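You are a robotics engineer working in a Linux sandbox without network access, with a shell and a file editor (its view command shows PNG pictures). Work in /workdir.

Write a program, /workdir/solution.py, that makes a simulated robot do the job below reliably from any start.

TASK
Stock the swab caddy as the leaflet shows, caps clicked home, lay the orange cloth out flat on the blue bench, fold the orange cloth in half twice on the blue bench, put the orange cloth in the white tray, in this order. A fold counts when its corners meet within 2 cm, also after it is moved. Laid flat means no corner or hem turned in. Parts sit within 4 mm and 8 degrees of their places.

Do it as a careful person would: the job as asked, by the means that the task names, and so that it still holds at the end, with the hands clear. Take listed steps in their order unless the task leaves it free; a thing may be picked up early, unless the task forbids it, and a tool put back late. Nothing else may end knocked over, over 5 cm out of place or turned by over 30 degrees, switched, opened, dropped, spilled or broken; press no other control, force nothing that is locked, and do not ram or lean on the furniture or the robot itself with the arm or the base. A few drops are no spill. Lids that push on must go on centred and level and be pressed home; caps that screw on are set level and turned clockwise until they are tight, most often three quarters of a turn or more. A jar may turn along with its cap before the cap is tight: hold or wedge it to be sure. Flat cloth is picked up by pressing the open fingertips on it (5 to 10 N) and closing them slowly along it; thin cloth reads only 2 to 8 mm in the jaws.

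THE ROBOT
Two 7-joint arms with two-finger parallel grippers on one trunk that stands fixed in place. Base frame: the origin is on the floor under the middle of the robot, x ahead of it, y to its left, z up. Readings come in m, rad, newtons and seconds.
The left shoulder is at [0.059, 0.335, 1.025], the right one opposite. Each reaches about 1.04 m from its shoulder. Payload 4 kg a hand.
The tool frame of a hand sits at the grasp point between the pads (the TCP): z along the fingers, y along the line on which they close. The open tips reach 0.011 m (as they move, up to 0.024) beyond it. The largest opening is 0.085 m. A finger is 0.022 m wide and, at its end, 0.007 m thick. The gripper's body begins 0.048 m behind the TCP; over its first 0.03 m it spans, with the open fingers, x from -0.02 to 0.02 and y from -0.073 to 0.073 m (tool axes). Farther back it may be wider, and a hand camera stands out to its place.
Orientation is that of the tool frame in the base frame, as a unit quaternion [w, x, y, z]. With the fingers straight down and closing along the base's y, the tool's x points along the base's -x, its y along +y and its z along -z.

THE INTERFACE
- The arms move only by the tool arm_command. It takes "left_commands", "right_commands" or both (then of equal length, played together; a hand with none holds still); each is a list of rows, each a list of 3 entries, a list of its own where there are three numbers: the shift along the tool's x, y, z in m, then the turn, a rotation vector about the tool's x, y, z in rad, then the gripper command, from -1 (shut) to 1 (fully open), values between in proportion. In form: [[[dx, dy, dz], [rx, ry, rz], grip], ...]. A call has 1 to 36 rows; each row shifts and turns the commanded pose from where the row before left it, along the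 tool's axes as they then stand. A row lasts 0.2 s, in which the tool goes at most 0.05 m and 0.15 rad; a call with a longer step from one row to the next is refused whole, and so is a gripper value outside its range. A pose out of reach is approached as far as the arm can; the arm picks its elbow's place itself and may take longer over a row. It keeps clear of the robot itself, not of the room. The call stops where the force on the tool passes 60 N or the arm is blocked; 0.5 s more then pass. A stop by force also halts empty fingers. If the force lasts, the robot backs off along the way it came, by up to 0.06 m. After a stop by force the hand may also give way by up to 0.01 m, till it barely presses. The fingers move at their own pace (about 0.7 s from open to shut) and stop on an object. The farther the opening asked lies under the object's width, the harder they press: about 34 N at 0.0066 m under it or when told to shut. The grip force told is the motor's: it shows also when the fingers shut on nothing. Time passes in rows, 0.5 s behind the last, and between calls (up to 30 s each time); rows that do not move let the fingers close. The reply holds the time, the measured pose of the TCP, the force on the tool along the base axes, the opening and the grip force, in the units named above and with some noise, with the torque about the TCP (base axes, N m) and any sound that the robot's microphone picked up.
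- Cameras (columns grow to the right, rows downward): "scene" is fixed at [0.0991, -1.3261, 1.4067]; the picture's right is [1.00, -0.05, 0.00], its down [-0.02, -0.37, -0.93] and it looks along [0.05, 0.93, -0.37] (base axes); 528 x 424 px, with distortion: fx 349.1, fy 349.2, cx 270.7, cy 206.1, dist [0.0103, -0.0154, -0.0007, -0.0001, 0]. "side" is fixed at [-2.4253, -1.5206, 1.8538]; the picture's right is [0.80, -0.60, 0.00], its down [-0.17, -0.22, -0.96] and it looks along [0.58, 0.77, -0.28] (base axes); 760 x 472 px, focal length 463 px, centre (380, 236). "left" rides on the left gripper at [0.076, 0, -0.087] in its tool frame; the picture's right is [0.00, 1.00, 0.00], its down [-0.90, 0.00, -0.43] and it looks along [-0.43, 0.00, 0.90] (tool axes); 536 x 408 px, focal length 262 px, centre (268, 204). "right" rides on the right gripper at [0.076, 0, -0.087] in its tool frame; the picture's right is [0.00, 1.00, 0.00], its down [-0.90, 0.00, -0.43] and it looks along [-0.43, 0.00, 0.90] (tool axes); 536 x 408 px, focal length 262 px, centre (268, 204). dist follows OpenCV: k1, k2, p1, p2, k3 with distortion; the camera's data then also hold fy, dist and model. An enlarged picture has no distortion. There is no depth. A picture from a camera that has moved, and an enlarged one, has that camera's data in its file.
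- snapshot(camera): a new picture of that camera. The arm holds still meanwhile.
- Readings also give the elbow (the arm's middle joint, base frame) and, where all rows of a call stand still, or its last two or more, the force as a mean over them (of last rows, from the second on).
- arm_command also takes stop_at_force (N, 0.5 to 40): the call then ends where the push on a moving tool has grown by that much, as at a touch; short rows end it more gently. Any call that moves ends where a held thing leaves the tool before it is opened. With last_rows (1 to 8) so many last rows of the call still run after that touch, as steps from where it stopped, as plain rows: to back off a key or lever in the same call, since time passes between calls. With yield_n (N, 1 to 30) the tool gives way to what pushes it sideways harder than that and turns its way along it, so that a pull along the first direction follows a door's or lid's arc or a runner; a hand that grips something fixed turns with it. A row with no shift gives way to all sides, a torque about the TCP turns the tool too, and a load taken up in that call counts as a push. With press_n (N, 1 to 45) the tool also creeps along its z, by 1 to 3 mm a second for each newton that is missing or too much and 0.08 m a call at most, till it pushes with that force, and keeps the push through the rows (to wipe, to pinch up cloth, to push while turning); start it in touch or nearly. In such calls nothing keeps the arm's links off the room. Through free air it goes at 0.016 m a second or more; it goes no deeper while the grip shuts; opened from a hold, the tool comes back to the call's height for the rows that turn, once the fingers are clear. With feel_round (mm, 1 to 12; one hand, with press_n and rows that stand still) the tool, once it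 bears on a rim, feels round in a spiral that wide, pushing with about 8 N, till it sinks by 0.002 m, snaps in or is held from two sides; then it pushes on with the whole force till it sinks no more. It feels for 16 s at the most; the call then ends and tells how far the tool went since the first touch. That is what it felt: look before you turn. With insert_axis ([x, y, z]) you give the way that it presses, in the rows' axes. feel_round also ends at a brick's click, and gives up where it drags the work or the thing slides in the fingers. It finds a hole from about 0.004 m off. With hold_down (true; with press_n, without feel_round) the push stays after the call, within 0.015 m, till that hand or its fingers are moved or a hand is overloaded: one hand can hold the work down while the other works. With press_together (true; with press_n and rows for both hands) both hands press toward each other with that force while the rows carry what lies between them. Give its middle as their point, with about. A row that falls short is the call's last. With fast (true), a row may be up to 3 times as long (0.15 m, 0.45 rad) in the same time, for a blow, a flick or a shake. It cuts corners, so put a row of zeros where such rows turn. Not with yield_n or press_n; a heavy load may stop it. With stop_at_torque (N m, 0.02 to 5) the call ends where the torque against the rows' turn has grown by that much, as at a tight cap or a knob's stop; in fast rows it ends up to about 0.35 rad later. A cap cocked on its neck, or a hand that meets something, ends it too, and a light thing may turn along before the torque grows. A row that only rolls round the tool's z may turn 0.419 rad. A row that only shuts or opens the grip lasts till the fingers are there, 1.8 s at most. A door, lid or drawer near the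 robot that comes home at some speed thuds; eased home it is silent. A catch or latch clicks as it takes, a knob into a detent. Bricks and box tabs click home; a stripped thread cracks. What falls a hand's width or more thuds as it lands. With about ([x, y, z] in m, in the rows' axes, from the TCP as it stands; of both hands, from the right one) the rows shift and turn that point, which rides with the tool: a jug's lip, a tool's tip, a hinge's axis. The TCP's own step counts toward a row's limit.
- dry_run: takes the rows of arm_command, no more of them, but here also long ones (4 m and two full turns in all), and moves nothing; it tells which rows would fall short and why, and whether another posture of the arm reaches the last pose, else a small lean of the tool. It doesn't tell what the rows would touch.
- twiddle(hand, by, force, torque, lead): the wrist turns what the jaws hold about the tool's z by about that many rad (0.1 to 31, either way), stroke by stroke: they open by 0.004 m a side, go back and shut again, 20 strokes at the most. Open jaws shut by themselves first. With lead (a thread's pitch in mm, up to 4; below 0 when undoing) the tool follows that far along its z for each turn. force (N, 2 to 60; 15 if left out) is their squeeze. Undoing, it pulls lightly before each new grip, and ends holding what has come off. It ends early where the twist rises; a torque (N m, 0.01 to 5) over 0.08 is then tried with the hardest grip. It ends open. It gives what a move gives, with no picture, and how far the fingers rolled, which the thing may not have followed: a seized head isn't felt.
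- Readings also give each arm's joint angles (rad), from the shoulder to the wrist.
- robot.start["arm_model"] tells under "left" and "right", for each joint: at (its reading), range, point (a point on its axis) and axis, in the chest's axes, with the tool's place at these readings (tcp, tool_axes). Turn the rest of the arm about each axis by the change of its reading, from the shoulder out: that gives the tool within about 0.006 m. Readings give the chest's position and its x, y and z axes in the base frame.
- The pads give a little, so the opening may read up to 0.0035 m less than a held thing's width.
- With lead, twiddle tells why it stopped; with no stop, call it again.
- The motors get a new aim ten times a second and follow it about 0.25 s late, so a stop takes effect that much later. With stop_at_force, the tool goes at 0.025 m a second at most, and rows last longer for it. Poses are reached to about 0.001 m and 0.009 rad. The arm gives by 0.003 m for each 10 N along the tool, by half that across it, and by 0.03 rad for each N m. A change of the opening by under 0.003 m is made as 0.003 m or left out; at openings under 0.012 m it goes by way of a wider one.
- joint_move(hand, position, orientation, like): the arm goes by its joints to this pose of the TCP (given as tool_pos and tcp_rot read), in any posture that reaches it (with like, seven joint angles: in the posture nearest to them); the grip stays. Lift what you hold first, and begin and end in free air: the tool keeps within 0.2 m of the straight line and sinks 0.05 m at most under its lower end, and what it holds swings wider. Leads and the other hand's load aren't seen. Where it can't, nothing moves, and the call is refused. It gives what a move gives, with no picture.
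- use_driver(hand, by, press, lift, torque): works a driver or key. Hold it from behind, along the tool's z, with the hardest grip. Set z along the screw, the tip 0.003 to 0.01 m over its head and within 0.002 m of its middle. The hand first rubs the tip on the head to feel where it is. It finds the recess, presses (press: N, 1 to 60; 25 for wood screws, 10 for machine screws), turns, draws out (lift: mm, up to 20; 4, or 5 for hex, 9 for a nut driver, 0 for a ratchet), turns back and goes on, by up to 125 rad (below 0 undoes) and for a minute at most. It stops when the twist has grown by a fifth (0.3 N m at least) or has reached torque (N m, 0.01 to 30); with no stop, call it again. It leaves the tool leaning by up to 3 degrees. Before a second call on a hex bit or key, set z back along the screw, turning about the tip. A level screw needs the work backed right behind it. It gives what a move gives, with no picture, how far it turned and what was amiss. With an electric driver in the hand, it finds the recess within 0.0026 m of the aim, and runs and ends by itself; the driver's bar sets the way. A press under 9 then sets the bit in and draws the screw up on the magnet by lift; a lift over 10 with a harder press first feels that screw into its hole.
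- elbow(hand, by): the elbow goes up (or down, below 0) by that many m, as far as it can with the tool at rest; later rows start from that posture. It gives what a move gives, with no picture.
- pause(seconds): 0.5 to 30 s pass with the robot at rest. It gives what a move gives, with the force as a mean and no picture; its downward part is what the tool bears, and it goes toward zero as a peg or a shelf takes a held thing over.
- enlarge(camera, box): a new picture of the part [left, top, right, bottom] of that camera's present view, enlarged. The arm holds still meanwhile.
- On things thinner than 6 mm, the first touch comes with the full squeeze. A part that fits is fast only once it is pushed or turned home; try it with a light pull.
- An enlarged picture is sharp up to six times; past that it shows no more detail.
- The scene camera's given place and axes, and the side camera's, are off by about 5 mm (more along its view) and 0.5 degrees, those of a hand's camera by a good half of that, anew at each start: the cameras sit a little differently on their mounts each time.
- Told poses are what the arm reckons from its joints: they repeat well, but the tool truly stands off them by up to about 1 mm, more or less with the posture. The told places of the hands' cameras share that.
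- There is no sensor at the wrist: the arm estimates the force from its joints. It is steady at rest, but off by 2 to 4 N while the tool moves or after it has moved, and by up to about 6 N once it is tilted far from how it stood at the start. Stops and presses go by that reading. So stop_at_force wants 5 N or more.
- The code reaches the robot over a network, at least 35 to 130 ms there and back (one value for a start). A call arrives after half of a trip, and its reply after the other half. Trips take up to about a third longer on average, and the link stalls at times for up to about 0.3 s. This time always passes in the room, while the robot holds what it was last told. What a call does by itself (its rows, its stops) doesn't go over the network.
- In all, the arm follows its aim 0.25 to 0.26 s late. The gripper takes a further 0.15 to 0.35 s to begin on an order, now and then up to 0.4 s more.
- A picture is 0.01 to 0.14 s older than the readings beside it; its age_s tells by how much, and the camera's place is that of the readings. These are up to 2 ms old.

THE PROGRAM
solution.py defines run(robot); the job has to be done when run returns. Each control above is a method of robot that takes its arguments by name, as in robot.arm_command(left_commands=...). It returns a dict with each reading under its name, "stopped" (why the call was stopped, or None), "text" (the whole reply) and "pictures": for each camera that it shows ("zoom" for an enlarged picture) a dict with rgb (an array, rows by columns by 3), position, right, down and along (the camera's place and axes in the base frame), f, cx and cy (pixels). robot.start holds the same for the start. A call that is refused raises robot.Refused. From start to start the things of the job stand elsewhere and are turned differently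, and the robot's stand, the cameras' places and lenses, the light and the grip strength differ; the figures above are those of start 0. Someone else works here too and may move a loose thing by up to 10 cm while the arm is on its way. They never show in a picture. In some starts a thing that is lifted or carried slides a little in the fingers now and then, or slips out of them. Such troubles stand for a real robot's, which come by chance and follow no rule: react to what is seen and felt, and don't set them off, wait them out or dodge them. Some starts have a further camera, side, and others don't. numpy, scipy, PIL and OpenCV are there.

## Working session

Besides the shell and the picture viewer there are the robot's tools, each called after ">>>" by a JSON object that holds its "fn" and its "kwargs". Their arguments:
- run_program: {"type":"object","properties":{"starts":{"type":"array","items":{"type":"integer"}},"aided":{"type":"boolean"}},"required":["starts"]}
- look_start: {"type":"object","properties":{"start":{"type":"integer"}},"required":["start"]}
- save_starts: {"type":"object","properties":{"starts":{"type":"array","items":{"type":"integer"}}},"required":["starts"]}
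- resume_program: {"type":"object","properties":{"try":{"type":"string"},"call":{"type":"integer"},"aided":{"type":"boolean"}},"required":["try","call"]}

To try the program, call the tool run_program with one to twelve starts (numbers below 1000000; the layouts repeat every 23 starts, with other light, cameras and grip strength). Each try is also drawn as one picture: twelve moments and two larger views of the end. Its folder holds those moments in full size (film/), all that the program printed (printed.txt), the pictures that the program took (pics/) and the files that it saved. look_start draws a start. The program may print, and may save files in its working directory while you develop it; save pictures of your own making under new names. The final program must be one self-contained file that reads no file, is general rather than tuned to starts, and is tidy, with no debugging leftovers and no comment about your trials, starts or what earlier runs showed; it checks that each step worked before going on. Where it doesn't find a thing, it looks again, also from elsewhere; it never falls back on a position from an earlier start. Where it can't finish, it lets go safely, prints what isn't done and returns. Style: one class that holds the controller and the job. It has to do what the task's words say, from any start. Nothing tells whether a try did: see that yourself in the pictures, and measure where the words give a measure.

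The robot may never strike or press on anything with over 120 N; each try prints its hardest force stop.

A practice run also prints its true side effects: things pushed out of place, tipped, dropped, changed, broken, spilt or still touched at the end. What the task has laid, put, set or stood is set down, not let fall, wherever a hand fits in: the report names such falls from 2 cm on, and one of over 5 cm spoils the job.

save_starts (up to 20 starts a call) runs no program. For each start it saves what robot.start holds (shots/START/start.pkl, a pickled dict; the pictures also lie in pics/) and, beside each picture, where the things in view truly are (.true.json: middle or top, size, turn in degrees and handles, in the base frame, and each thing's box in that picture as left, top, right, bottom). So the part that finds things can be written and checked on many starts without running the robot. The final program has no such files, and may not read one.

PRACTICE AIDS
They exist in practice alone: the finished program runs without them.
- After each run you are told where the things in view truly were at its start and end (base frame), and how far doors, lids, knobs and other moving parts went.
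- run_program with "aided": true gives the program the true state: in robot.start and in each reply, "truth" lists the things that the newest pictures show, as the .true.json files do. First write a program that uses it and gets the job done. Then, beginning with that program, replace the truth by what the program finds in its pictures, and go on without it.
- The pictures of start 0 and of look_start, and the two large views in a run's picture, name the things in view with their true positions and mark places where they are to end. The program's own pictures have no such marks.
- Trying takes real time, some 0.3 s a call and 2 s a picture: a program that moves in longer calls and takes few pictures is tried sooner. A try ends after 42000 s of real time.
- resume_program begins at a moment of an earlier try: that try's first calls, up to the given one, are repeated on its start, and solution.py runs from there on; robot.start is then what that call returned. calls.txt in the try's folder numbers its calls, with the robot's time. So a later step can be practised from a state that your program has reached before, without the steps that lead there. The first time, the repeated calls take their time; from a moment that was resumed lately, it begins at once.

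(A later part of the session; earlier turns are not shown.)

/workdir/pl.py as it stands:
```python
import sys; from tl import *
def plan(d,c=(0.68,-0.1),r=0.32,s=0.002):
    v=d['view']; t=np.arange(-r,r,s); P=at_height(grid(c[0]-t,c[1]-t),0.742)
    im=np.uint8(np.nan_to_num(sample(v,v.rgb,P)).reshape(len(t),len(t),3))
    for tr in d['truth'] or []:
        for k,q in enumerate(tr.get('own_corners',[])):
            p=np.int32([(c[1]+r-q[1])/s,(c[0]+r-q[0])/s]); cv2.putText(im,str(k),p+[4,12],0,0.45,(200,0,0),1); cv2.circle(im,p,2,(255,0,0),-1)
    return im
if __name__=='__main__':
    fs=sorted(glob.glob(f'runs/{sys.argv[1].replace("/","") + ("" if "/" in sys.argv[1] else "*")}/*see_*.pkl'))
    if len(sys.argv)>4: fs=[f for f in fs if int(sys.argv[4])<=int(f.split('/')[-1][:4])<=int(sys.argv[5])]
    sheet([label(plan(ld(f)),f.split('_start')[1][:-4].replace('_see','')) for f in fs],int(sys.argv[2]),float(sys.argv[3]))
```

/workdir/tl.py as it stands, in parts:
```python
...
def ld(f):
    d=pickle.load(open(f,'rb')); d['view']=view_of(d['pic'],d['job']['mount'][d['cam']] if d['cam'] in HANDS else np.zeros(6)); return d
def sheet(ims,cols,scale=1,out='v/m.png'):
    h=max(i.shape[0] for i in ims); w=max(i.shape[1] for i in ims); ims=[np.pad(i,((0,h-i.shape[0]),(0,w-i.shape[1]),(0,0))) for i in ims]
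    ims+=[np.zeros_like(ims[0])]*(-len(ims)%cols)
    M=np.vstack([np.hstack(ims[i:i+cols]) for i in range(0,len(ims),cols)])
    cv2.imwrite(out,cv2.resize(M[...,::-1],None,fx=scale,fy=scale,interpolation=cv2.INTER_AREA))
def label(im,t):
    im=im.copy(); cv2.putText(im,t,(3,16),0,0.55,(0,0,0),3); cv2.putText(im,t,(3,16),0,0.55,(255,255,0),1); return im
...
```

>>> {"fn": "run_program", "kwargs": {"starts": [0,1,2,3,4,6,5,7,9,12,18,22], "aided": true}}

```text
start 0: the program ran to its end; ended at 208 s after 137 calls; force stops 0; side effects: none; picture: runs/066_start0/film.png
truly, at the start (base frame, m): alcohol spray middle [0.685, 0.375, 0.799], turned -90.0 degrees; swab tube middle [0.6, 0.375, 0.785], turned -90.0 degrees; swab tube middle [0.6, 0.325, 0.785], turned -90.0 degrees; inspection torch middle [0.685, 0.25, 0.79], turned -90.0 degrees; die brush middle [0.689, 0.19, 0.754], turned -90.0 degrees; test strip vial middle [0.733, 0.33, 0.776], turned -90.0 degrees; spray cap middle [0.685, 0.312, 0.762], turned -90.0 degrees; test swab middle [0.599, 0.258, 0.786], turned -90.0 degrees; test swab middle [0.602, 0.204, 0.786], turned -90.0 degrees; orange cloth middle [0.745, -0.081, 0.76], its own corners [[0.823, -0.037, 0.741], [0.801, -0.12, 0.741], [0.777, -0.109, 0.786], [0.709, 0.019, 0.741]], 24% lying open; blue bench top [0.81, 0.05, 0.74], turned -90.0 degrees; white tray top [0.756, -0.316, 0.744], turned -116.0 degrees; caddy board middle [0.71, 0.29, 0.769], turned -90.0 degrees; swab caddy middle [0.81, 0.29, 0.765], turned -90.0 degrees
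truly, at the end (base frame, m): alcohol spray middle [0.685, 0.375, 0.799], turned -90.0 degrees; swab tube middle [0.824, 0.305, 0.791], turned -90.0 degrees; inspection torch middle [0.685, 0.25, 0.79], turned -90.0 degrees; die brush middle [0.688, 0.19, 0.754], turned -90.0 degrees; test strip vial middle [0.733, 0.33, 0.776], turned -90.0 degrees; spray cap middle [0.685, 0.312, 0.762], turned -90.0 degrees; test swab middle [0.599, 0.258, 0.786], turned -90.0 degrees; orange cloth middle [0.745, -0.081, 0.76], its own corners [[0.823, -0.037, 0.741], [0.801, -0.12, 0.741], [0.777, -0.109, 0.786], [0.709, 0.019, 0.741]], 24% lying open; white tray top [0.756, -0.316, 0.744], turned -116.0 degrees; caddy board middle [0.71, 0.29, 0.769], turned -90.0 degrees; swab caddy middle [0.81, 0.29, 0.765], turned -90.0 degrees; cloth tray middle [0.756, -0.316, 0.752], turned -116.0 degrees
truly, parts that move: pink mailer left inner wall turns from 90 (shut) to 0 (open) degrees: 0 at the start, 0 to 0 on the way, 0 at the end; pink mailer left outer wall turns from 90 (shut) to 0 (open) degrees: -0 at the start, -0 to -0 on the way, -0 at the end

start 1: the program ran to its end; ended at 214 s after 158 calls; force stops 0; side effects: none; picture: runs/066_start1/film.png
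truly, at the start (base frame, m): alcohol spray middle [0.685, 0.375, 0.799], turned -90.0 degrees; swab tube middle [0.6, 0.375, 0.785], turned -90.0 degrees; swab tube middle [0.6, 0.325, 0.785], turned -90.0 degrees; inspection torch middle [0.685, 0.25, 0.79], turned -90.0 degrees; die brush middle [0.689, 0.19, 0.754], turned -90.0 degrees; test strip vial middle [0.733, 0.33, 0.776], turned -90.0 degrees; spray cap middle [0.685, 0.312, 0.762], turned -90.0 degrees; test swab middle [0.6, 0.257, 0.786], turned -90.0 degrees; test swab middle [0.603, 0.204, 0.786], turned -90.0 degrees; orange cloth middle [0.745, -0.082, 0.76], its own corners [[0.823, -0.037, 0.741], [0.801, -0.12, 0.741], [0.777, -0.111, 0.785], [0.708, 0.019, 0.741]], 24% lying open; blue bench top [0.81, 0.05, 0.74], turned -90.0 degrees; white tray top [0.743, -0.4, 0.744], turned -65.0 degrees; caddy board middle [0.71, 0.29, 0.769], turned -90.0 degrees; swab caddy middle [0.81, 0.29, 0.765], turned -90.0 degrees; cloth tray middle [0.743, -0.4, 0.752], turned -65.0 degrees
truly, at the end (base frame, m): alcohol spray middle [0.684, 0.373, 0.799], turned -89.0 degrees; swab tube middle [0.823, 0.304, 0.791], turned -89.0 degrees; swab tube middle [0.824, 0.259, 0.791], turned -90.0 degrees; inspection torch middle [0.685, 0.247, 0.79], turned -89.0 degrees; die brush middle [0.689, 0.188, 0.754], turned -90.0 degrees; test strip vial middle [0.732, 0.328, 0.776], turned -89.0 degrees; spray cap middle [0.685, 0.31, 0.762], turned -89.0 degrees; test swab middle [0.616, 0.343, 0.757], turned -116.0 degrees; test swab middle [0.823, 0.304, 0.811], turned -89.0 degrees; orange cloth middle [0.745, -0.082, 0.76], its own corners [[0.823, -0.037, 0.741], [0.801, -0.12, 0.741], [0.777, -0.111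, 0.785], [0.708, 0.019, 0.741]], 24% lying open; blue bench top [0.81, 0.05, 0.74], turned -90.0 degrees; white tray top [0.743, -0.4, 0.744], turned -65.0 degrees; caddy board middle [0.71, 0.288, 0.769], turned -89.0 degrees; cloth tray middle [0.743, -0.4, 0.752], turned -65.0 degrees; swab caddy middle [0.81, 0.289, 0.765], turned -89.0 degrees
truly, parts that move: pink mailer front wall turns from 90 (shut) to 0 (open) degrees: 0 at the start, 0 to 0 on the way, 0 at the end

start 2: the program ran to its end; ended at 291 s after 231 calls; force stops 0; side effects: none; picture: runs/066_start2/film.png
truly, at the start (base frame, m): alcohol spray middle [0.685, 0.375, 0.799], turned -90.0 degrees; swab tube middle [0.6, 0.375, 0.785], turned -90.0 degrees; swab tube middle [0.6, 0.325, 0.785], turned -90.0 degrees; inspection torch middle [0.685, 0.25, 0.79], turned -90.0 degrees; die brush middle [0.689, 0.19, 0.754], turned -90.0 degrees; test strip vial middle [0.733, 0.33, 0.776], turned -90.0 degrees; spray cap middle [0.685, 0.312, 0.762], turned -90.0 degrees; test swab middle [0.6, 0.257, 0.786], turned -90.0 degrees; test swab middle [0.603, 0.204, 0.786], turned -90.0 degrees; orange cloth middle [0.745, -0.082, 0.76], its own corners [[0.823, -0.037, 0.741], [0.801, -0.12, 0.741], [0.777, -0.111, 0.785], [0.708, 0.019, 0.741]], 24% lying open; blue bench top [0.81, 0.05, 0.74], turned -90.0 degrees; white tray top [0.707, -0.367, 0.744], turned -63.0 degrees; caddy board middle [0.71, 0.29, 0.769], turned -90.0 degrees; cloth tray middle [0.707, -0.367, 0.752], turned -63.0 degrees; swab caddy middle [0.81, 0.29, 0.765], turned -90.0 degrees
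truly, at the end (base frame, m): alcohol spray middle [0.715, 0.368, 0.799], turned -90.0 degrees; swab tube middle [0.821, 0.305, 0.791], turned -88.0 degrees; swab tube middle [0.822, 0.259, 0.791], turned -89.0 degrees; inspection torch middle [0.685, 0.247, 0.79], turned -89.0 degrees; die brush middle [0.689, 0.188, 0.754], turned -89.0 degrees; test strip vial middle [0.732, 0.328, 0.776], turned -89.0 degrees; spray cap middle [0.81, 0.356, 0.768], turned -91.0 degrees; test swab middle [0.821, 0.305, 0.811], turned -89.0 degrees; test swab middle [0.822, 0.259, 0.811], turned -89.0 degrees; orange cloth middle [0.745, -0.082, 0.76], its own corners [[0.823, -0.037, 0.741], [0.801, -0.12, 0.741], [0.777, -0.111, 0.785], [0.708, 0.019, 0.741]], 24% lying open; blue bench top [0.81, 0.05, 0.74], turned -90.0 degrees; white tray top [0.707, -0.367, 0.744], turned -63.0 degrees; cloth tray middle [0.707, -0.367, 0.752], turned -63.0 degrees; caddy board middle [0.709, 0.288, 0.769], turned -89.0 degrees
truly, parts that move: pink mailer left inner wall turns from 90 (shut) to 0 (open) degrees: 0 at the start, 0 to 0 on the way, 0 at the end; pink mailer left outer wall turns from 90 (shut) to 0 (open) degrees: -0 at the start, -0 to -0 on the way, -0 at the end; pink mailer left lid wing turns from 90 (shut) to 0 (open) degrees: 0 at the start, 0 to 0 on the way, 0 at the end; pink mailer back wall turns from 90 (shut) to 0 (open) degrees: -0 at the start, -0 to -0 on the way, -0 at the end

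start 3: the program ran to its end; ended at 1300 s after 1138 calls; force stops 0; side effects: none; picture: runs/066_start3/film.png
truly, at the start (base frame, m): alcohol spray middle [0.685, 0.375, 0.799], turned -90.0 degrees; inspection torch middle [0.685, 0.25, 0.79], turned -90.0 degrees; die brush middle [0.689, 0.19, 0.754], turned -90.0 degrees; test strip vial middle [0.733, 0.33, 0.776], turned -90.0 degrees; test swab middle [0.6, 0.257, 0.786], turned -90.0 degrees; test swab middle [0.603, 0.204, 0.786], turned -90.0 degrees; orange cloth middle [0.745, -0.082, 0.76], its own corners [[0.823, -0.037, 0.741], [0.801, -0.12, 0.741], [0.777, -0.111, 0.785], [0.708, 0.019, 0.741]], 24% lying open; blue bench top [0.81, 0.05, 0.74], turned -90.0 degrees; white tray top [0.7, -0.371, 0.744], turned -95.0 degrees; cloth tray middle [0.7, -0.371, 0.752], turned -95.0 degrees
truly, at the end (base frame, m): alcohol spray middle [0.811, 0.357, 0.805], turned -90.0 degrees; swab tube middle [0.825, 0.306, 0.791], turned -90.0 degrees; swab tube middle [0.825, 0.259, 0.791], turned -90.0 degrees; inspection torch middle [0.686, 0.248, 0.79], turned -90.0 degrees; die brush middle [0.689, 0.189, 0.754], turned -90.0 degrees; test strip vial middle [0.733, 0.329, 0.776], turned -90.0 degrees; spray cap middle [0.683, 0.354, 0.762], turned -147.0 degrees; test swab middle [0.825, 0.259, 0.811], turned -91.0 degrees; orange cloth middle [0.745, -0.082, 0.76], its own corners [[0.823, -0.037, 0.741], [0.801, -0.12, 0.741], [0.777, -0.111, 0.785], [0.708, 0.019, 0.741]], 24% lying open; blue bench top [0.81, 0.05, 0.74], turned -90.0 degrees; white tray top [0.7, -0.371, 0.744], turned -95.0 degrees; caddy board middle [0.711, 0.289, 0.769], turned -90.0 degrees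; swab caddy middle [0.811, 0.289, 0.765], turned -90.0 degrees; caddy leaflet middle [0.999, 0.384, 0.873], turned -94.0 degrees; cloth tray middle [0.7, -0.371, 0.752], turned -95.0 degrees
truly, parts that move: pink mailer left lid wing turns from 90 (shut) to 0 (open) degrees: 0 at the start, 0 to 0 on the way, 0 at the end; pink mailer front wall turns from 90 (shut) to 0 (open) degrees: 0 at the start, 0 to 0 on the way, 0 at the end; pink mailer right outer wall turns from 90 (shut) to 0 (open) degrees: -0 at the start, -0 to -0 on the way, -0 at the end

start 4: the program ran to its end; ended at 335 s after 278 calls; force stops 0; side effects: none; picture: runs/066_start4/film.png
truly, at the start (base frame, m): alcohol spray middle [0.685, 0.375, 0.799], turned -90.0 degrees; swab tube middle [0.6, 0.375, 0.785], turned -90.0 degrees; swab tube middle [0.6, 0.325, 0.785], turned -90.0 degrees; inspection torch middle [0.685, 0.25, 0.79], turned -90.0 degrees; die brush middle [0.689, 0.19, 0.754], turned -90.0 degrees; test strip vial middle [0.733, 0.33, 0.776], turned -90.0 degrees; spray cap middle [0.685, 0.312, 0.762], turned -90.0 degrees; test swab middle [0.6, 0.257, 0.786], turned -90.0 degrees; test swab middle [0.603, 0.204, 0.786], turned -90.0 degrees; orange cloth middle [0.745, -0.082, 0.76], its own corners [[0.823, -0.037, 0.741], [0.801, -0.12, 0.741], [0.777, -0.111, 0.785], [0.708, 0.019, 0.741]], 24% lying open; blue bench top [0.81, 0.05, 0.74], turned -90.0 degrees; white tray top [0.777, -0.335, 0.744], turned -87.0 degrees; caddy board middle [0.71, 0.29, 0.769], turned -90.0 degrees; swab caddy middle [0.81, 0.29, 0.765], turned -90.0 degrees; cloth tray middle [0.777, -0.335, 0.752], turned -87.0 degrees
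truly, at the end (base frame, m): alcohol spray middle [0.685, 0.375, 0.799], turned -90.0 degrees; swab tube middle [0.796, 0.325, 0.79], turned -67.0 degrees; swab tube middle [0.647, 0.355, 0.757], turned 70.0 degrees; inspection torch middle [0.685, 0.25, 0.79], turned -90.0 degrees; die brush middle [0.689, 0.19, 0.754], turned -90.0 degrees; test strip vial middle [0.733, 0.33, 0.776], turned -90.0 degrees; spray cap middle [0.685, 0.312, 0.762], turned -90.0 degrees; orange cloth middle [0.745, -0.082, 0.76], its own corners [[0.823, -0.037, 0.741], [0.801, -0.12, 0.741], [0.777, -0.111, 0.785], [0.708, 0.019, 0.741]], 24% lying open; blue bench top [0.81, 0.05, 0.74], turned -90.0 degrees; white tray top [0.777, -0.335, 0.744], turned -87.0 degrees; swab caddy middle [0.811, 0.29, 0.765], turned -90.0 degrees; caddy board middle [0.71, 0.29, 0.769], turned -90.0 degrees; caddy leaflet middle [0.988, 0.337, 0.873], turned -86.0 degrees; cloth tray middle [0.777, -0.335, 0.752], turned -87.0 degrees; pink mailer left inner wall middle [0.785, 0.323, 0.501], turned to 0.0 degrees (shut 90.0, open 0.0); pink mailer left outer wall middle [0.785, 0.259, 0.501], turned to -0.0 degrees (shut 90.0, open 0.0)
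truly, parts that move: pink mailer left inner wall turns from 90 (shut) to 0 (open) degrees: 0 at the start, 0 to 0 on the way, 0 at the end; pink mailer left outer wall turns from 90 (shut) to 0 (open) degrees: -0 at the start, -0 to -0 on the way, -0 at the end

start 6: the program ran to its end; ended at 439 s after 322 calls; force stops 0; side effects: none; picture: runs/066_start6/film.png
truly, at the start (base frame, m): alcohol spray middle [0.685, 0.375, 0.799], turned -90.0 degrees; swab tube middle [0.6, 0.375, 0.785], turned -90.0 degrees; swab tube middle [0.6, 0.325, 0.785], turned -90.0 degrees; inspection torch middle [0.685, 0.25, 0.79], turned -90.0 degrees; die brush middle [0.689, 0.19, 0.754], turned -90.0 degrees; test strip vial middle [0.733, 0.33, 0.776], turned -90.0 degrees; spray cap middle [0.685, 0.312, 0.762], turned -90.0 degrees; test swab middle [0.6, 0.257, 0.786], turned -90.0 degrees; test swab middle [0.603, 0.204, 0.786], turned -90.0 degrees; orange cloth middle [0.745, -0.082, 0.76], its own corners [[0.823, -0.037, 0.741], [0.801, -0.12, 0.741], [0.777, -0.111, 0.785], [0.708, 0.019, 0.741]], 24% lying open; blue bench top [0.81, 0.05, 0.74], turned -90.0 degrees; white tray top [0.724, -0.369, 0.744], turned -74.0 degrees; caddy board middle [0.71, 0.29, 0.769], turned -90.0 degrees; swab caddy middle [0.81, 0.29, 0.765], turned -90.0 degrees
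truly, at the end (base frame, m): alcohol spray middle [0.684, 0.372, 0.799], turned -89.0 degrees; swab tube middle [0.823, 0.305, 0.791], turned -89.0 degrees; swab tube middle [0.824, 0.259, 0.791], turned -89.0 degrees; inspection torch middle [0.685, 0.247, 0.79], turned -89.0 degrees; die brush middle [0.689, 0.188, 0.754], turned -89.0 degrees; test strip vial middle [0.732, 0.328, 0.776], turned -89.0 degrees; spray cap middle [0.685, 0.309, 0.762], turned -89.0 degrees; test swab middle [0.762, 0.321, 0.757], turned 0.0 degrees; test swab middle [0.823, 0.305, 0.811], turned -95.0 degrees; orange cloth middle [0.745, -0.082, 0.76], its own corners [[0.823, -0.037, 0.741], [0.801, -0.12, 0.741], [0.777, -0.111, 0.785], [0.708, 0.019, 0.741]], 24% lying open; blue bench top [0.81, 0.05, 0.74], turned -90.0 degrees; white tray top [0.724, -0.369, 0.744], turned -74.0 degrees; swab caddy middle [0.809, 0.289, 0.765], turned -89.0 degrees; caddy board middle [0.71, 0.287, 0.769], turned -89.0 degrees; caddy leaflet middle [0.992, 0.383, 0.873], turned -93.0 degrees; cloth tray middle [0.724, -0.369, 0.752], turned -74.0 degrees
truly, parts that move: pink mailer left front ear turns from 90 (shut) to 0 (open) degrees: -0 at the start, -0 to -0 on the way, -0 at the end; pink mailer front wall turns from 90 (shut) to 0 (open) degrees: 0 at the start, 0 to 0 on the way, 0 at the end

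start 5: the program ran to its end; ended at 605 s after 331 calls; force stops 0; side effects: none; picture: runs/066_start5/film.png
truly, at the start (base frame, m): alcohol spray middle [0.685, 0.375, 0.799], turned -90.0 degrees; swab tube middle [0.6, 0.375, 0.785], turned -90.0 degrees; swab tube middle [0.6, 0.325, 0.785], turned -90.0 degrees; inspection torch middle [0.685, 0.25, 0.79], turned -90.0 degrees; die brush middle [0.689, 0.19, 0.754], turned -90.0 degrees; test strip vial middle [0.733, 0.33, 0.776], turned -90.0 degrees; spray cap middle [0.685, 0.312, 0.762], turned -90.0 degrees; test swab middle [0.6, 0.257, 0.786], turned -90.0 degrees; test swab middle [0.603, 0.204, 0.786], turned -90.0 degrees; orange cloth middle [0.745, -0.082, 0.76], its own corners [[0.823, -0.037, 0.741], [0.801, -0.12, 0.741], [0.777, -0.111, 0.785], [0.708, 0.019, 0.741]], 24% lying open; blue bench top [0.81, 0.05, 0.74], turned -90.0 degrees; white tray top [0.718, -0.308, 0.744], turned -70.0 degrees; caddy board middle [0.71, 0.29, 0.769], turned -90.0 degrees; cloth tray middle [0.718, -0.308, 0.752], turned -70.0 degrees; swab caddy middle [0.81, 0.29, 0.765], turned -90.0 degrees
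truly, at the end (base frame, m): alcohol spray middle [0.686, 0.375, 0.799], turned -90.0 degrees; swab tube middle [0.601, 0.376, 0.785], turned -90.0 degrees; swab tube middle [0.601, 0.326, 0.785], turned -90.0 degrees; inspection torch middle [0.685, 0.25, 0.79], turned -90.0 degrees; die brush middle [0.689, 0.19, 0.754], turned -90.0 degrees; test strip vial middle [0.734, 0.33, 0.776], turned -90.0 degrees; spray cap middle [0.686, 0.312, 0.762], turned -90.0 degrees; test swab middle [0.599, 0.258, 0.786], turned -90.0 degrees; test swab middle [0.603, 0.205, 0.786], turned -90.0 degrees; orange cloth middle [0.726, -0.295, 0.754], its own corners [[0.682, -0.364, 0.745], [0.661, -0.289, 0.748], [0.646, -0.35, 0.746], [0.684, -0.392, 0.745]], 26% lying open; blue bench top [0.81, 0.05, 0.74], turned -90.0 degrees; white tray top [0.718, -0.308, 0.744], turned -70.0 degrees; caddy board middle [0.711, 0.29, 0.769], turned -90.0 degrees; cloth tray middle [0.718, -0.308, 0.752], turned -70.0 degrees; swab caddy middle [0.811, 0.29, 0.765], turned -90.0 degrees
truly, parts that move: pink mailer right front ear turns from 90 (shut) to 0 (open) degrees: -0 at the start, -0 to -0 on the way, -0 at the end; pink mailer front wall turns from 90 (shut) to 0 (open) degrees: 0 at the start, 0 to 0 on the way, 0 at the end

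start 7: the program ran to its end; ended at 612 s after 332 calls; force stops 0; side effects: none; picture: runs/066_start7/film.png
truly, at the start (base frame, m): alcohol spray middle [0.685, 0.375, 0.799], turned -90.0 degrees; swab tube middle [0.6, 0.375, 0.785], turned -90.0 degrees; swab tube middle [0.6, 0.325, 0.785], turned -90.0 degrees; inspection torch middle [0.685, 0.25, 0.79], turned -90.0 degrees; die brush middle [0.689, 0.19, 0.754], turned -90.0 degrees; test strip vial middle [0.733, 0.33, 0.776], turned -90.0 degrees; spray cap middle [0.685, 0.312, 0.762], turned -90.0 degrees; orange cloth middle [0.744, -0.082, 0.761], its own corners [[0.823, -0.037, 0.741], [0.801, -0.122, 0.741], [0.766, -0.117, 0.79], [0.71, 0.017, 0.744]], 22% lying open; blue bench top [0.81, 0.05, 0.74], turned -90.0 degrees; white tray top [0.764, -0.3, 0.744], turned -129.0 degrees; cloth tray middle [0.764, -0.3, 0.752], turned -129.0 degrees
truly, at the end (base frame, m): alcohol spray middle [0.703, 0.391, 0.799], turned -95.0 degrees; swab tube middle [0.618, 0.399, 0.785], turned -95.0 degrees; swab tube middle [0.613, 0.349, 0.785], turned -95.0 degrees; inspection torch middle [0.691, 0.267, 0.79], turned -95.0 degrees; die brush middle [0.689, 0.207, 0.754], turned -95.0 degrees; test strip vial middle [0.746, 0.342, 0.776], turned -95.0 degrees; spray cap middle [0.697, 0.328, 0.762], turned -95.0 degrees; orange cloth middle [0.76, -0.299, 0.756], its own corners [[0.678, -0.273, 0.746], [0.675, -0.313, 0.745], [0.669, -0.309, 0.745], [0.667, -0.311, 0.752]], 22% lying open; blue bench top [0.81, 0.05, 0.74], turned -90.0 degrees; white tray top [0.764, -0.3, 0.744], turned -129.0 degrees; caddy board middle [0.72, 0.304, 0.769], turned -95.0 degrees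; cloth tray middle [0.764, -0.3, 0.752], turned -129.0 degrees; swab caddy middle [0.819, 0.295, 0.765], turned -95.0 degrees

start 9: the program ran to its end; ended at 618 s after 330 calls; force stops 0; side effects: none; picture: runs/066_start9/film.png
truly, at the start (base frame, m): alcohol spray middle [0.685, 0.375, 0.799], turned -90.0 degrees; swab tube middle [0.6, 0.375, 0.785], turned -90.0 degrees; swab tube middle [0.6, 0.325, 0.785], turned -90.0 degrees; inspection torch middle [0.685, 0.25, 0.79], turned -90.0 degrees; die brush middle [0.689, 0.19, 0.754], turned -90.0 degrees; test strip vial middle [0.733, 0.33, 0.776], turned -90.0 degrees; spray cap middle [0.685, 0.312, 0.762], turned -90.0 degrees; test swab middle [0.6, 0.257, 0.786], turned -90.0 degrees; test swab middle [0.603, 0.204, 0.786], turned -90.0 degrees; orange cloth middle [0.745, -0.082, 0.76], its own corners [[0.823, -0.037, 0.741], [0.801, -0.12, 0.741], [0.777, -0.111, 0.785], [0.708, 0.019, 0.741]], 24% lying open; blue bench top [0.81, 0.05, 0.74], turned -90.0 degrees; white tray top [0.728, -0.435, 0.744], turned -91.0 degrees; caddy board middle [0.71, 0.29, 0.769], turned -90.0 degrees; swab caddy middle [0.81, 0.29, 0.765], turned -90.0 degrees; cloth tray middle [0.728, -0.435, 0.752], turned -91.0 degrees
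truly, at the end (base frame, m): alcohol spray middle [0.685, 0.375, 0.799], turned -90.0 degrees; swab tube middle [0.6, 0.375, 0.785], turned -90.0 degrees; swab tube middle [0.6, 0.325, 0.785], turned -90.0 degrees; inspection torch middle [0.685, 0.25, 0.79], turned -90.0 degrees; die brush middle [0.689, 0.19, 0.754], turned -90.0 degrees; test strip vial middle [0.733, 0.33, 0.776], turned -90.0 degrees; spray cap middle [0.685, 0.312, 0.762], turned -90.0 degrees; orange cloth middle [0.724, -0.435, 0.753], its own corners [[0.65, -0.497, 0.746], [0.665, -0.506, 0.748], [0.659, -0.506, 0.751], [0.665, -0.509, 0.754]], 24% lying open; blue bench top [0.81, 0.05, 0.74], turned -90.0 degrees; white tray top [0.728, -0.435, 0.744], turned -91.0 degrees; caddy board middle [0.71, 0.29, 0.769], turned -90.0 degrees; cloth tray middle [0.728, -0.435, 0.752], turned -91.0 degrees; swab caddy middle [0.81, 0.29, 0.765], turned -90.0 degrees
truly, parts that move: pink mailer front wall turns from 90 (shut) to 0 (open) degrees: 0 at the start, 0 to 0 on the way, 0 at the end

start 12: the program ran to its end; ended at 608 s after 329 calls; force stops 0; side effects: none; picture: runs/066_start12/film.png
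truly, at the start (base frame, m): alcohol spray middle [0.685, 0.375, 0.799], turned -90.0 degrees; swab tube middle [0.6, 0.375, 0.785], turned -90.0 degrees; swab tube middle [0.6, 0.325, 0.785], turned -90.0 degrees; inspection torch middle [0.685, 0.25, 0.79], turned -90.0 degrees; die brush middle [0.689, 0.19, 0.754], turned -90.0 degrees; test strip vial middle [0.733, 0.33, 0.776], turned -90.0 degrees; spray cap middle [0.685, 0.312, 0.762], turned -90.0 degrees; test swab middle [0.6, 0.257, 0.786], turned -90.0 degrees; test swab middle [0.603, 0.204, 0.786], turned -90.0 degrees; orange cloth middle [0.745, -0.082, 0.76], its own corners [[0.823, -0.037, 0.741], [0.801, -0.12, 0.741], [0.777, -0.111, 0.785], [0.708, 0.019, 0.741]], 24% lying open; blue bench top [0.81, 0.05, 0.74], turned -90.0 degrees; white tray top [0.697, -0.402, 0.744], turned -66.0 degrees; caddy board middle [0.71, 0.29, 0.769], turned -90.0 degrees; cloth tray middle [0.697, -0.402, 0.752], turned -66.0 degrees; swab caddy middle [0.81, 0.29, 0.765], turned -90.0 degrees
truly, at the end (base frame, m): alcohol spray middle [0.685, 0.375, 0.799], turned -90.0 degrees; swab tube middle [0.6, 0.375, 0.785], turned -90.0 degrees; swab tube middle [0.6, 0.325, 0.785], turned -90.0 degrees; inspection torch middle [0.685, 0.25, 0.79], turned -90.0 degrees; die brush middle [0.689, 0.19, 0.754], turned -90.0 degrees; test strip vial middle [0.733, 0.33, 0.776], turned -90.0 degrees; spray cap middle [0.685, 0.312, 0.762], turned -90.0 degrees; test swab middle [0.6, 0.257, 0.786], turned -90.0 degrees; test swab middle [0.603, 0.204, 0.786], turned -90.0 degrees; orange cloth middle [0.695, -0.405, 0.752], its own corners [[0.671, -0.495, 0.745], [0.661, -0.494, 0.745], [0.659, -0.494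, 0.746], [0.662, -0.496, 0.751]], 24% lying open; blue bench top [0.81, 0.05, 0.74], turned -90.0 degrees; white tray top [0.697, -0.402, 0.744], turned -66.0 degrees; caddy board middle [0.71, 0.29, 0.769], turned -90.0 degrees; cloth tray middle [0.697, -0.402, 0.752], turned -66.0 degrees; swab caddy middle [0.81, 0.29, 0.765], turned -90.0 degrees
truly, parts that move: pink mailer front wall turns from 90 (shut) to 0 (open) degrees: 0 at the start, 0 to 0 on the way, 0 at the end

start 18: the program ran to its end; ended at 620 s after 331 calls; force stops 0; side effects: none; picture: runs/066_start18/film.png
truly, at the start (base frame, m): alcohol spray middle [0.685, 0.375, 0.799], turned -90.0 degrees; swab tube middle [0.6, 0.375, 0.785], turned -90.0 degrees; swab tube middle [0.6, 0.325, 0.785], turned -90.0 degrees; inspection torch middle [0.685, 0.25, 0.79], turned -90.0 degrees; die brush middle [0.689, 0.19, 0.754], turned -90.0 degrees; test strip vial middle [0.733, 0.33, 0.776], turned -90.0 degrees; spray cap middle [0.685, 0.312, 0.762], turned -90.0 degrees; test swab middle [0.603, 0.204, 0.786], turned -90.0 degrees; orange cloth middle [0.745, -0.082, 0.76], its own corners [[0.823, -0.037, 0.741], [0.801, -0.12, 0.741], [0.777, -0.111, 0.785], [0.708, 0.019, 0.741]], 24% lying open; blue bench top [0.81, 0.05, 0.74], turned -90.0 degrees; white tray top [0.66, -0.36, 0.744], turned -107.0 degrees; cloth tray middle [0.66, -0.36, 0.752], turned -107.0 degrees
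truly, at the end (base frame, m): alcohol spray middle [0.685, 0.375, 0.799], turned -90.0 degrees; swab tube middle [0.6, 0.375, 0.785], turned -90.0 degrees; swab tube middle [0.6, 0.325, 0.785], turned -90.0 degrees; inspection torch middle [0.685, 0.25, 0.79], turned -90.0 degrees; die brush middle [0.689, 0.19, 0.754], turned -90.0 degrees; test strip vial middle [0.733, 0.33, 0.776], turned -90.0 degrees; spray cap middle [0.685, 0.312, 0.762], turned -90.0 degrees; test swab middle [0.603, 0.204, 0.786], turned -90.0 degrees; orange cloth middle [0.646, -0.349, 0.751], its own corners [[0.551, -0.374, 0.756], [0.563, -0.389, 0.763], [0.56, -0.385, 0.766], [0.559, -0.383, 0.772]], 25% lying open; blue bench top [0.81, 0.05, 0.74], turned -90.0 degrees; white tray top [0.66, -0.36, 0.744], turned -107.0 degrees; cloth tray middle [0.66, -0.36, 0.752], turned -107.0 degrees; caddy board middle [0.71, 0.29, 0.769], turned -90.0 degrees; swab caddy middle [0.81, 0.29, 0.765], turned -90.0 degrees
truly, parts that move: pink mailer right front ear turns from 90 (shut) to 0 (open) degrees: -0 at the start, -0 to -0 on the way, -0 at the end; pink mailer right outer wall turns from 90 (shut) to 0 (open) degrees: -0 at the start, -0 to -0 on the way, -0 at the end; pink mailer back wall turns from 90 (shut) to 0 (open) degrees: -0 at the start, -0 to -0 on the way, -0 at the end

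start 22: the program ran to its end; ended at 649 s after 331 calls; force stops 0; side effects: none; picture: runs/066_start22/film.png
truly, at the start (base frame, m): alcohol spray middle [0.685, 0.375, 0.799], turned -90.0 degrees; swab tube middle [0.6, 0.375, 0.785], turned -90.0 degrees; swab tube middle [0.6, 0.325, 0.785], turned -90.0 degrees; inspection torch middle [0.685, 0.25, 0.79], turned -90.0 degrees; die brush middle [0.689, 0.19, 0.754], turned -90.0 degrees; test strip vial middle [0.733, 0.33, 0.776], turned -90.0 degrees; spray cap middle [0.685, 0.312, 0.762], turned -90.0 degrees; test swab middle [0.599, 0.258, 0.786], turned -90.0 degrees; test swab middle [0.602, 0.204, 0.786], turned -90.0 degrees; orange cloth middle [0.745, -0.079, 0.761], its own corners [[0.823, -0.037, 0.741], [0.801, -0.12, 0.741], [0.774, -0.11, 0.792], [0.707, 0.02, 0.742]], 22% lying open; white tray top [0.714, -0.301, 0.744], turned -67.0 degrees; cloth tray middle [0.714, -0.301, 0.752], turned -67.0 degrees
truly, at the end (base frame, m): alcohol spray middle [0.7, 0.388, 0.799], turned -94.0 degrees; swab tube middle [0.615, 0.395, 0.785], turned -94.0 degrees; swab tube middle [0.611, 0.345, 0.785], turned -94.0 degrees; inspection torch middle [0.691, 0.264, 0.79], turned -94.0 degrees; die brush middle [0.689, 0.203, 0.754], turned -94.0 degrees; test strip vial middle [0.744, 0.34, 0.776], turned -94.0 degrees; orange cloth middle [0.713, -0.308, 0.748], its own corners [[0.668, -0.397, 0.745], [0.665, -0.397, 0.746], [0.665, -0.396, 0.748], [0.672, -0.394, 0.76]], 26% lying open; blue bench top [0.81, 0.05, 0.74], turned -90.0 degrees; white tray top [0.714, -0.301, 0.744], turned -67.0 degrees; cloth tray middle [0.714, -0.301, 0.752], turned -67.0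 degrees; caddy board middle [0.718, 0.302, 0.769], turned -94.0 degrees; swab caddy middle [0.818, 0.294, 0.765], turned -94.0 degrees
truly, parts that move: pink mailer front wall turns from 90 (shut) to 0 (open) degrees: 0 at the start, 0 to 0 on the way, 0 at the end; pink mailer left outer wall turns from 90 (shut) to 0 (open) degrees: -0 at the start, -0 to -0 on the way, -0 at the end; pink mailer left inner wall turns from 90 (shut) to 0 (open) degrees: 0 at the start, 0 to 0 on the way, 0 at the end
```

```bash
cd /workdir && for s in 5 7 9 12 18 22; do d=runs/066_start$s; echo "== $s"; grep -E "PAIRS|NOTE (Set|area)|Error|Unfinished:" $d/log.txt | tail -7 | sed -E 's/^ +//; s/front.*//' | cut -c1-110; done; python3 fs.py 066
```

```text
== 5
NOTE area 0.765 sides [299. 301. 298. 174.] gaps [ 1. 12. 18.  0.] 
NOTE area 0.975 sides [297. 297. 295. 297.] gaps [4. 1. 2. 1.] 
NOTE area 0.491 sides [297. 147. 300. 150.] gaps [2. 2. 1. 2.] 
NOTE area 0.488 sides [146. 299. 148. 298.] gaps [1. 3. 3. 1.] 
PAIRS 2/3 15/21 11/19 4/4 4/4 12/19
NOTE area 0.249 sides [149. 148. 151. 154.] gaps [6. 1. 3. 3.] 
NOTE area 0.263 sides [139. 167. 157. 163.] gaps [ 4. 12.  2.  5.] 
== 7
NOTE area 0.677 sides [283. 194. 308. 236.] gaps [ 1.  6.  3. 17.] 
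NOTE area 0.941 sides [293. 293. 288. 291.] gaps [2. 3. 2. 1.] 
NOTE area 0.470 sides [295. 147. 291. 141.] gaps [1. 5. 3. 2.] 
NOTE area 0.468 sides [141. 294. 146. 292.] gaps [2. 1. 3. 1.] 
PAIRS 9/9 1/3 8/9 4/4 7/7 3/5
NOTE area 0.240 sides [146. 147. 146. 148.] gaps [2. 5. 1. 3.] 
NOTE area 0.201 sides [120. 140. 148. 148.] gaps [ 1. 14.  5. 11.] 
== 9
NOTE area 0.704 sides [299. 300. 293. 141.] gaps [ 3. 11. 29.  3.] 
NOTE area 0.958 sides [295. 294. 292. 295.] gaps [3. 3. 2. 1.] 
NOTE area 0.481 sides [296. 148. 297. 145.] gaps [1. 2. 3. 1.] 
NOTE area 0.478 sides [145. 296. 144. 296.] gaps [2. 1. 2. 1.] 
PAIRS 1/2 4/5 4/7 3/3 2/4 4/6
NOTE area 0.250 sides [151. 150. 150. 152.] gaps [4. 3. 3. 4.] 
NOTE area 0.239 sides [148. 135. 166. 152.] gaps [ 2. 15.  4. 10.] 
== 12
NOTE area 0.676 sides [299. 285. 284. 156.] gaps [ 2. 12. 42.  4.] 
NOTE area 0.980 sides [299. 297. 295. 299.] gaps [5. 2. 1. 1.] 
NOTE area 0.495 sides [298. 149. 301. 149.] gaps [3. 2. 2. 4.] 
NOTE area 0.494 sides [150. 299. 149. 300.] gaps [1. 4. 1. 2.] 
PAIRS 7/7 4/6 4/7 2/2 6/6 6/8
NOTE area 0.253 sides [150. 152. 150. 150.] gaps [2. 2. 2. 2.] 
NOTE area 0.240 sides [152. 121. 167. 155.] gaps [5. 3. 6. 8.] 
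== 18
NOTE area 0.680 sides [293. 296. 295. 133.] gaps [ 2. 11. 32.  4.] 
NOTE area 0.933 sides [290. 291. 288. 291.] gaps [3. 2. 2. 1.] 
NOTE area 0.471 sides [292. 144. 294. 144.] gaps [1. 2. 1. 1.] 
NOTE area 0.467 sides [142. 291. 145. 294.] gaps [1. 1. 2. 1.] 
PAIRS 6/6 1/3 7/9 2/3 8/8 2/5
NOTE area 0.242 sides [149. 149. 147. 146.] gaps [0. 4. 2. 3.] 
NOTE area 0.227 sides [147. 131. 151. 150.] gaps [4. 1. 1. 6.] 
== 22
NOTE area 0.958 sides [294. 295. 292. 294.] gaps [6. 3. 2. 1.] 
NOTE area 0.487 sides [295. 146. 300. 148.] gaps [3. 2. 3. 1.] 
NOTE area 0.479 sides [148. 295. 144. 296.] gaps [2. 4. 2. 0.] 
PAIRS 1/1 3/11 4/14 4/4 4/5 4/13
NOTE area 0.246 sides [148. 151. 148. 150.] gaps [2. 4. 2. 2.] 
PAIRS 3/3 7/14 5/16 1/2 3/4 8/16
NOTE area 0.248 sides [150. 151. 150. 148.] gaps [3. 5. 2. 4.] 
066_start12  0 depth 18.4 held x,z [613 100] [613  99] sight [-2 -1] [-1  0] low moved [-1  0] [-4  0] top-low [-9 -3  2] [-2 -2  2]
066_start12  1 depth 15.2 held x,z [616  94] [614  98] sight [-2 -2] low moved [0 0] [0 0] top-low [ 0 -2  1] [-4  0  6]
066_start18  0 depth 15.5 held x,z [615  99] [617  97] sight [-1 -1] [ 5 -3] low moved [-7  0] [0 0] top-low [-2  1  3] [-2  2  1]
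066_start18  1 depth 17.0 held x,z [615  97] [614 100] sight [-4 -2] low moved [-6  1] [-5  1] top-low [-2  1  2] [-5  5  6]
066_start22  0 depth 18.6 held x,z [612  99] [614  97] sight [-4 -3] [-3 -8] low moved [-3  1] [-2  0] top-low [-2 -3 11] [ 0 -1  2]
066_start22  1 depth 18.7 held x,z [609 102] [609 101] sight [-3 -4] low moved [-4  0] [-4  0] top-low [-2  3 12] [-4  2  2]
066_start5   0 depth 19.1 held x,z [615  97] [616  97] sight [-5  2] [0 0] low moved [-1  0] [-2  0] top-low [-3 -2  2] [ 2 -1  1]
066_start5   1 depth 19.1 held x,z [622  86] [612 101] sight [-2  0] low moved [-1  0] [-1  0] top-low [ 3 -2  0] [-11   0  16]
066_start7   0 depth 22.8 held x,z [617 102] [619  99] sight [-4  3] [1 1] low moved [-5  0] [ 4 -1] top-low [0 2 1] [-6  4  1]
066_start7   1 depth 22.5 held x,z [615 103] [617 100] sight [-5 -2] low moved [0 0] [0 0] top-low [-1 -3  4] [-6  3  2]
066_start9   0 depth 14.7 held x,z [613  98] [615  98] sight [ 1 -2] [ 0 -3] low moved [-7  0] [-3  0] top-low [-1 -3  2] [ 1 -3  1]
066_start9   1 depth 14.0 held x,z [615  98] [616  98] sight [ 0 -1] low moved [-1 -1] [-1  0] top-low [-2 -2  1] [ 2 -3  6]
```

```bash
cd /workdir && python3 - <<'E'
from pl import *
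ims=[]
for s in (5,7,9,12,18,22):
    fs=sorted(glob.glob(f'runs/066_start{s}/*see_*.pkl'))
    for f in fs[-3:]: 
        d=ld(f); c=[t for t in d['truth'] if t['name']=='orange cloth'][0]['centre']
        ims.append(label(plan(d,c[:2],0.17,0.0012),f.split('_start')[1][:-14]))
sheet(ims,6,0.9)
E
```

```text
(no output)
```

View /workdir/v/m.png

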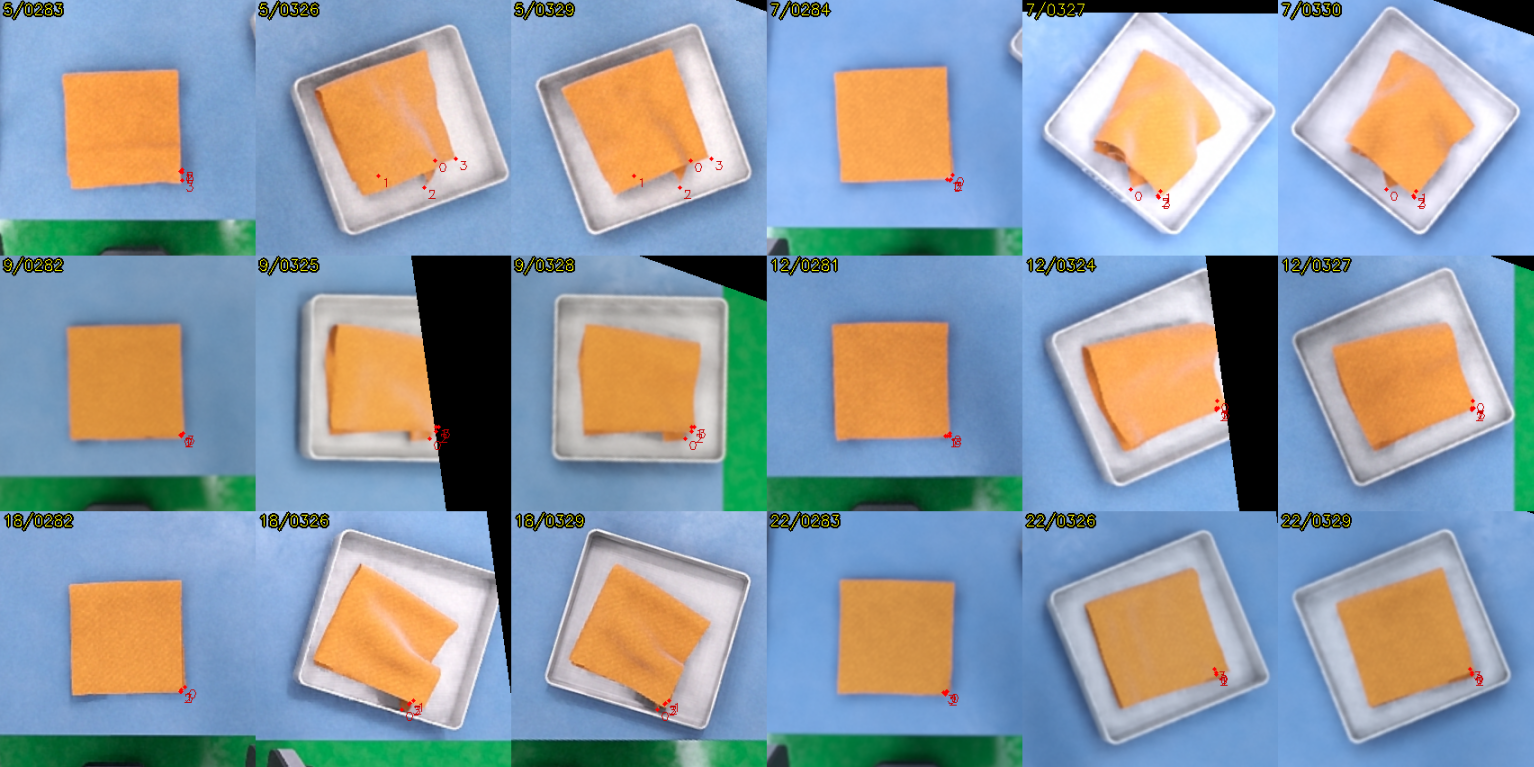

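```bash
cd /workdir && python3 - <<'E'
from tl import *
for s in (7,22,5):
    last=None
    for f in sorted(glob.glob(f'runs/066_start{s}/*.pkl')):
        d=ld(f); t=[t for t in d['truth'] or [] if t['name']=='alcohol spray' or t['name']=='caddy board']
        t=[x for x in t if x['name']=='caddy board']
        if t and t[0]['centre']!=last: print(s,f.split('/')[-1],t[0]['centre'],t[0]['yaw']); last=t[0]['centre']
E
grep -n -E "^ *(>|<) (fold|present|slide|hang|take_hem|lay_flat|open_up|drag|square_up|put_away)|pic" runs/066_start7/log.txt | cut -c1-150 | sed -n 1,60p | grep -v "^[0-9]*: *<"
```

```text
7 0005_see_cloth.pkl [0.71, 0.29, 0.769] -90.0
7 0216_see_cloth.pkl [0.72, 0.304, 0.769] -95.0
22 0005_see_cloth.pkl [0.71, 0.29, 0.769] -90.0
22 0216_see_cloth.pkl [0.718, 0.302, 0.769] -94.0
5 0005_see_cloth.pkl [0.71, 0.29, 0.769] -90.0
5 0216_see_cloth.pkl [0.711, 0.29, 0.769] -90.0
9:  #5 pic 0005_see_cloth
13:> lay_flat <(312, 2)>
14:  > open_up <(312, 2)>
15:    > drag_corner right {index=88 tip=[0.7117 0.0099] inward=[-0.1205 -0.9927] angle=60.48}
22:        #10 pic 0010_sight_corner
24:      > drag {right:([ 0.7128 -0.0177], -48.46)} {right:([ 0.6942 -0.015 ], -36.35)} {right:([ 0.6755 -0.0123], -24.23)} {right:([ 0.6568 -0.0096],
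40:      #20 pic 0020_see_cloth
85:  #44 pic 0044_see_cloth
89:> lay_flat <(471, 2)>
90:  > present <(471, 2)> -41.22 0
91:    > square_up <(471, 2)> -41.22 0
92:      > slide <(471, 2)> {ends=[[ 0.6876  0.1561] [ 0.5495 -0.0016]] way=-41.22 length=0.2096 flaw=0.1121} 0 0.025
99:          #49 pic 0049_unmoved
102:          #51 pic 0051_unmoved
104:        > drag {left:([0.6994 0.0861], -41.22) right:([ 0.6204 -0.0042], -41.22)} {left:([0.6763 0.0772], -32.98) right:([ 0.611  -0.0235], -32.98
120:        #61 pic 0061_see_cloth
125:    > slide <(492, 2)> {ends=[[ 0.5395  0.0786] [ 0.537  -0.1326]] way=-0.691 length=0.2112 flaw=0.1078} 0 -0.017
132:        #66 pic 0066_unmoved
135:        #68 pic 0068_unmoved
137:      > drag {left:([0.594  0.0329], -0.691) right:([ 0.5925 -0.0883], -0.691)} {left:([0.552  0.0148], 0) right:([ 0.552  -0.1064], 0)}
145:  > hang [[ 0.497   0.0598] [ 0.497  -0.1514]] {right:0.016 left:0.0712}
146:    > take_hem [[ 0.497   0.0598] [ 0.497  -0.1514]] {right:0.016 left:0.0712}
159:        #79 pic 0079_sight_tip
193:  #103 pic 0103_see_cloth
197:> lay_flat <(507, 2)>
198:  > present <(507, 2)> 89.89 0
199:    > square_up <(507, 2)> 89.89 0
200:      > slide <(507, 2)> {ends=[[ 0.5852 -0.0992] [ 0.8771 -0.0998]] way=89.89 length=0.2919 flaw=0.01174} 0 0.025
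207:          #108 pic 0108_unmoved
210:          #110 pic 0110_unmoved
212:        > drag {left:([0.6613 0.069 ], 44.94) right:([ 0.7884 -0.0584], 44.94)} {left:([0.6643 0.0643], 34.96) right:([ 0.7674 -0.0833], 34.96)} {
228:        #120 pic 0120_see_cloth
233:    > slide <(506, 2)> {ends=[[ 0.5391  0.132 ] [ 0.5439 -0.1561]] way=0.9543 length=0.2881 flaw=0.0185} 0 -0.017
240:        #125 pic 0125_unmoved
243:        #127 pic 0127_unmoved
245:      > drag {left:([0.5948 0.0879], 0.9543) right:([ 0.5981 -0.1102], 0.9543)} {left:([0.552  0.0682], 0) right:([ 0.552  -0.1298], 0)}
253:  > hang [[ 0.497   0.1132] [ 0.497  -0.1748]] {left:0.011 right:0.011}
254:    > take_hem [[ 0.497   0.1132] [ 0.497  -0.1748]] {left:0.011 right:0.011}
267:        #138 pic 0138_sight_tip
270:        #140 pic 0140_sight_tip
```

```bash
cd /workdir && python3 - <<'E'
from tl import *
ims=[]
for f in sorted(glob.glob('runs/066_start5/*.pkl')):
    n=int(f.split('/')[-1][:4])
    if 215<n<312:
        d=ld(f); c=[t for t in d['truth'] if t['name']=='orange cloth']
        print(f.split('/')[-1], c and (np.array(c[0]['own_corners'])*1000-[0,0,740]).round().astype(int).tolist())
        if 'sight_tip' in f: ims.append(label(d['view'].rgb,f.split('/')[-1][:4]))
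sheet(ims,5,0.55)
E
```

```text
0216_see_cloth.pkl [[553, -149, 2], [551, -148, 1], [555, 149, 1], [552, 147, 3]]
0221_unmoved.pkl [[553, -149, 2], [551, -148, 1], [555, 149, 1], [552, 147, 3]]
0223_unmoved.pkl [[553, -149, 2], [551, -148, 1], [555, 149, 1], [552, 147, 3]]
0233_see_cloth.pkl [[838, -70, 2], [837, -72, 1], [540, -66, 1], [541, -69, 3]]
0238_unmoved.pkl [[838, -70, 2], [837, -72, 1], [540, -66, 1], [541, -69, 3]]
0240_unmoved.pkl [[838, -70, 2], [837, -72, 1], [540, -66, 1], [541, -69, 3]]
0251_sight_tip.pkl [[794, -69, 2], [792, -71, 1], [499, -76, -9], [497, -79, 1]]
0253_sight_tip.pkl [[794, -69, 2], [792, -71, 1], [499, -76, -9], [497, -79, 1]]
0270_sight_tip.pkl [[574, -81, 1], [575, -79, 3], [622, -72, 86], [612, -74, 101]]
0272_sight_tip.pkl [[574, -81, 1], [575, -79, 3], [622, -72, 86], [612, -74, 101]]
0283_see_cloth.pkl [[573, -81, 1], [574, -79, 3], [577, -81, 3], [562, -81, 17]]
0286_locate_tray.pkl [[573, -81, 1], [574, -79, 3], [577, -81, 3], [562, -81, 17]]
0291_unmoved.pkl [[573, -81, 1], [574, -79, 3], [577, -81, 3], [562, -81, 17]]
0293_unmoved.pkl [[573, -81, 1], [574, -79, 3], [577, -81, 3], [562, -81, 17]]
0304_sight_tip.pkl [[511, -99, 1], [511, -97, 2], [513, -98, 4], [495, -97, 17]]
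```

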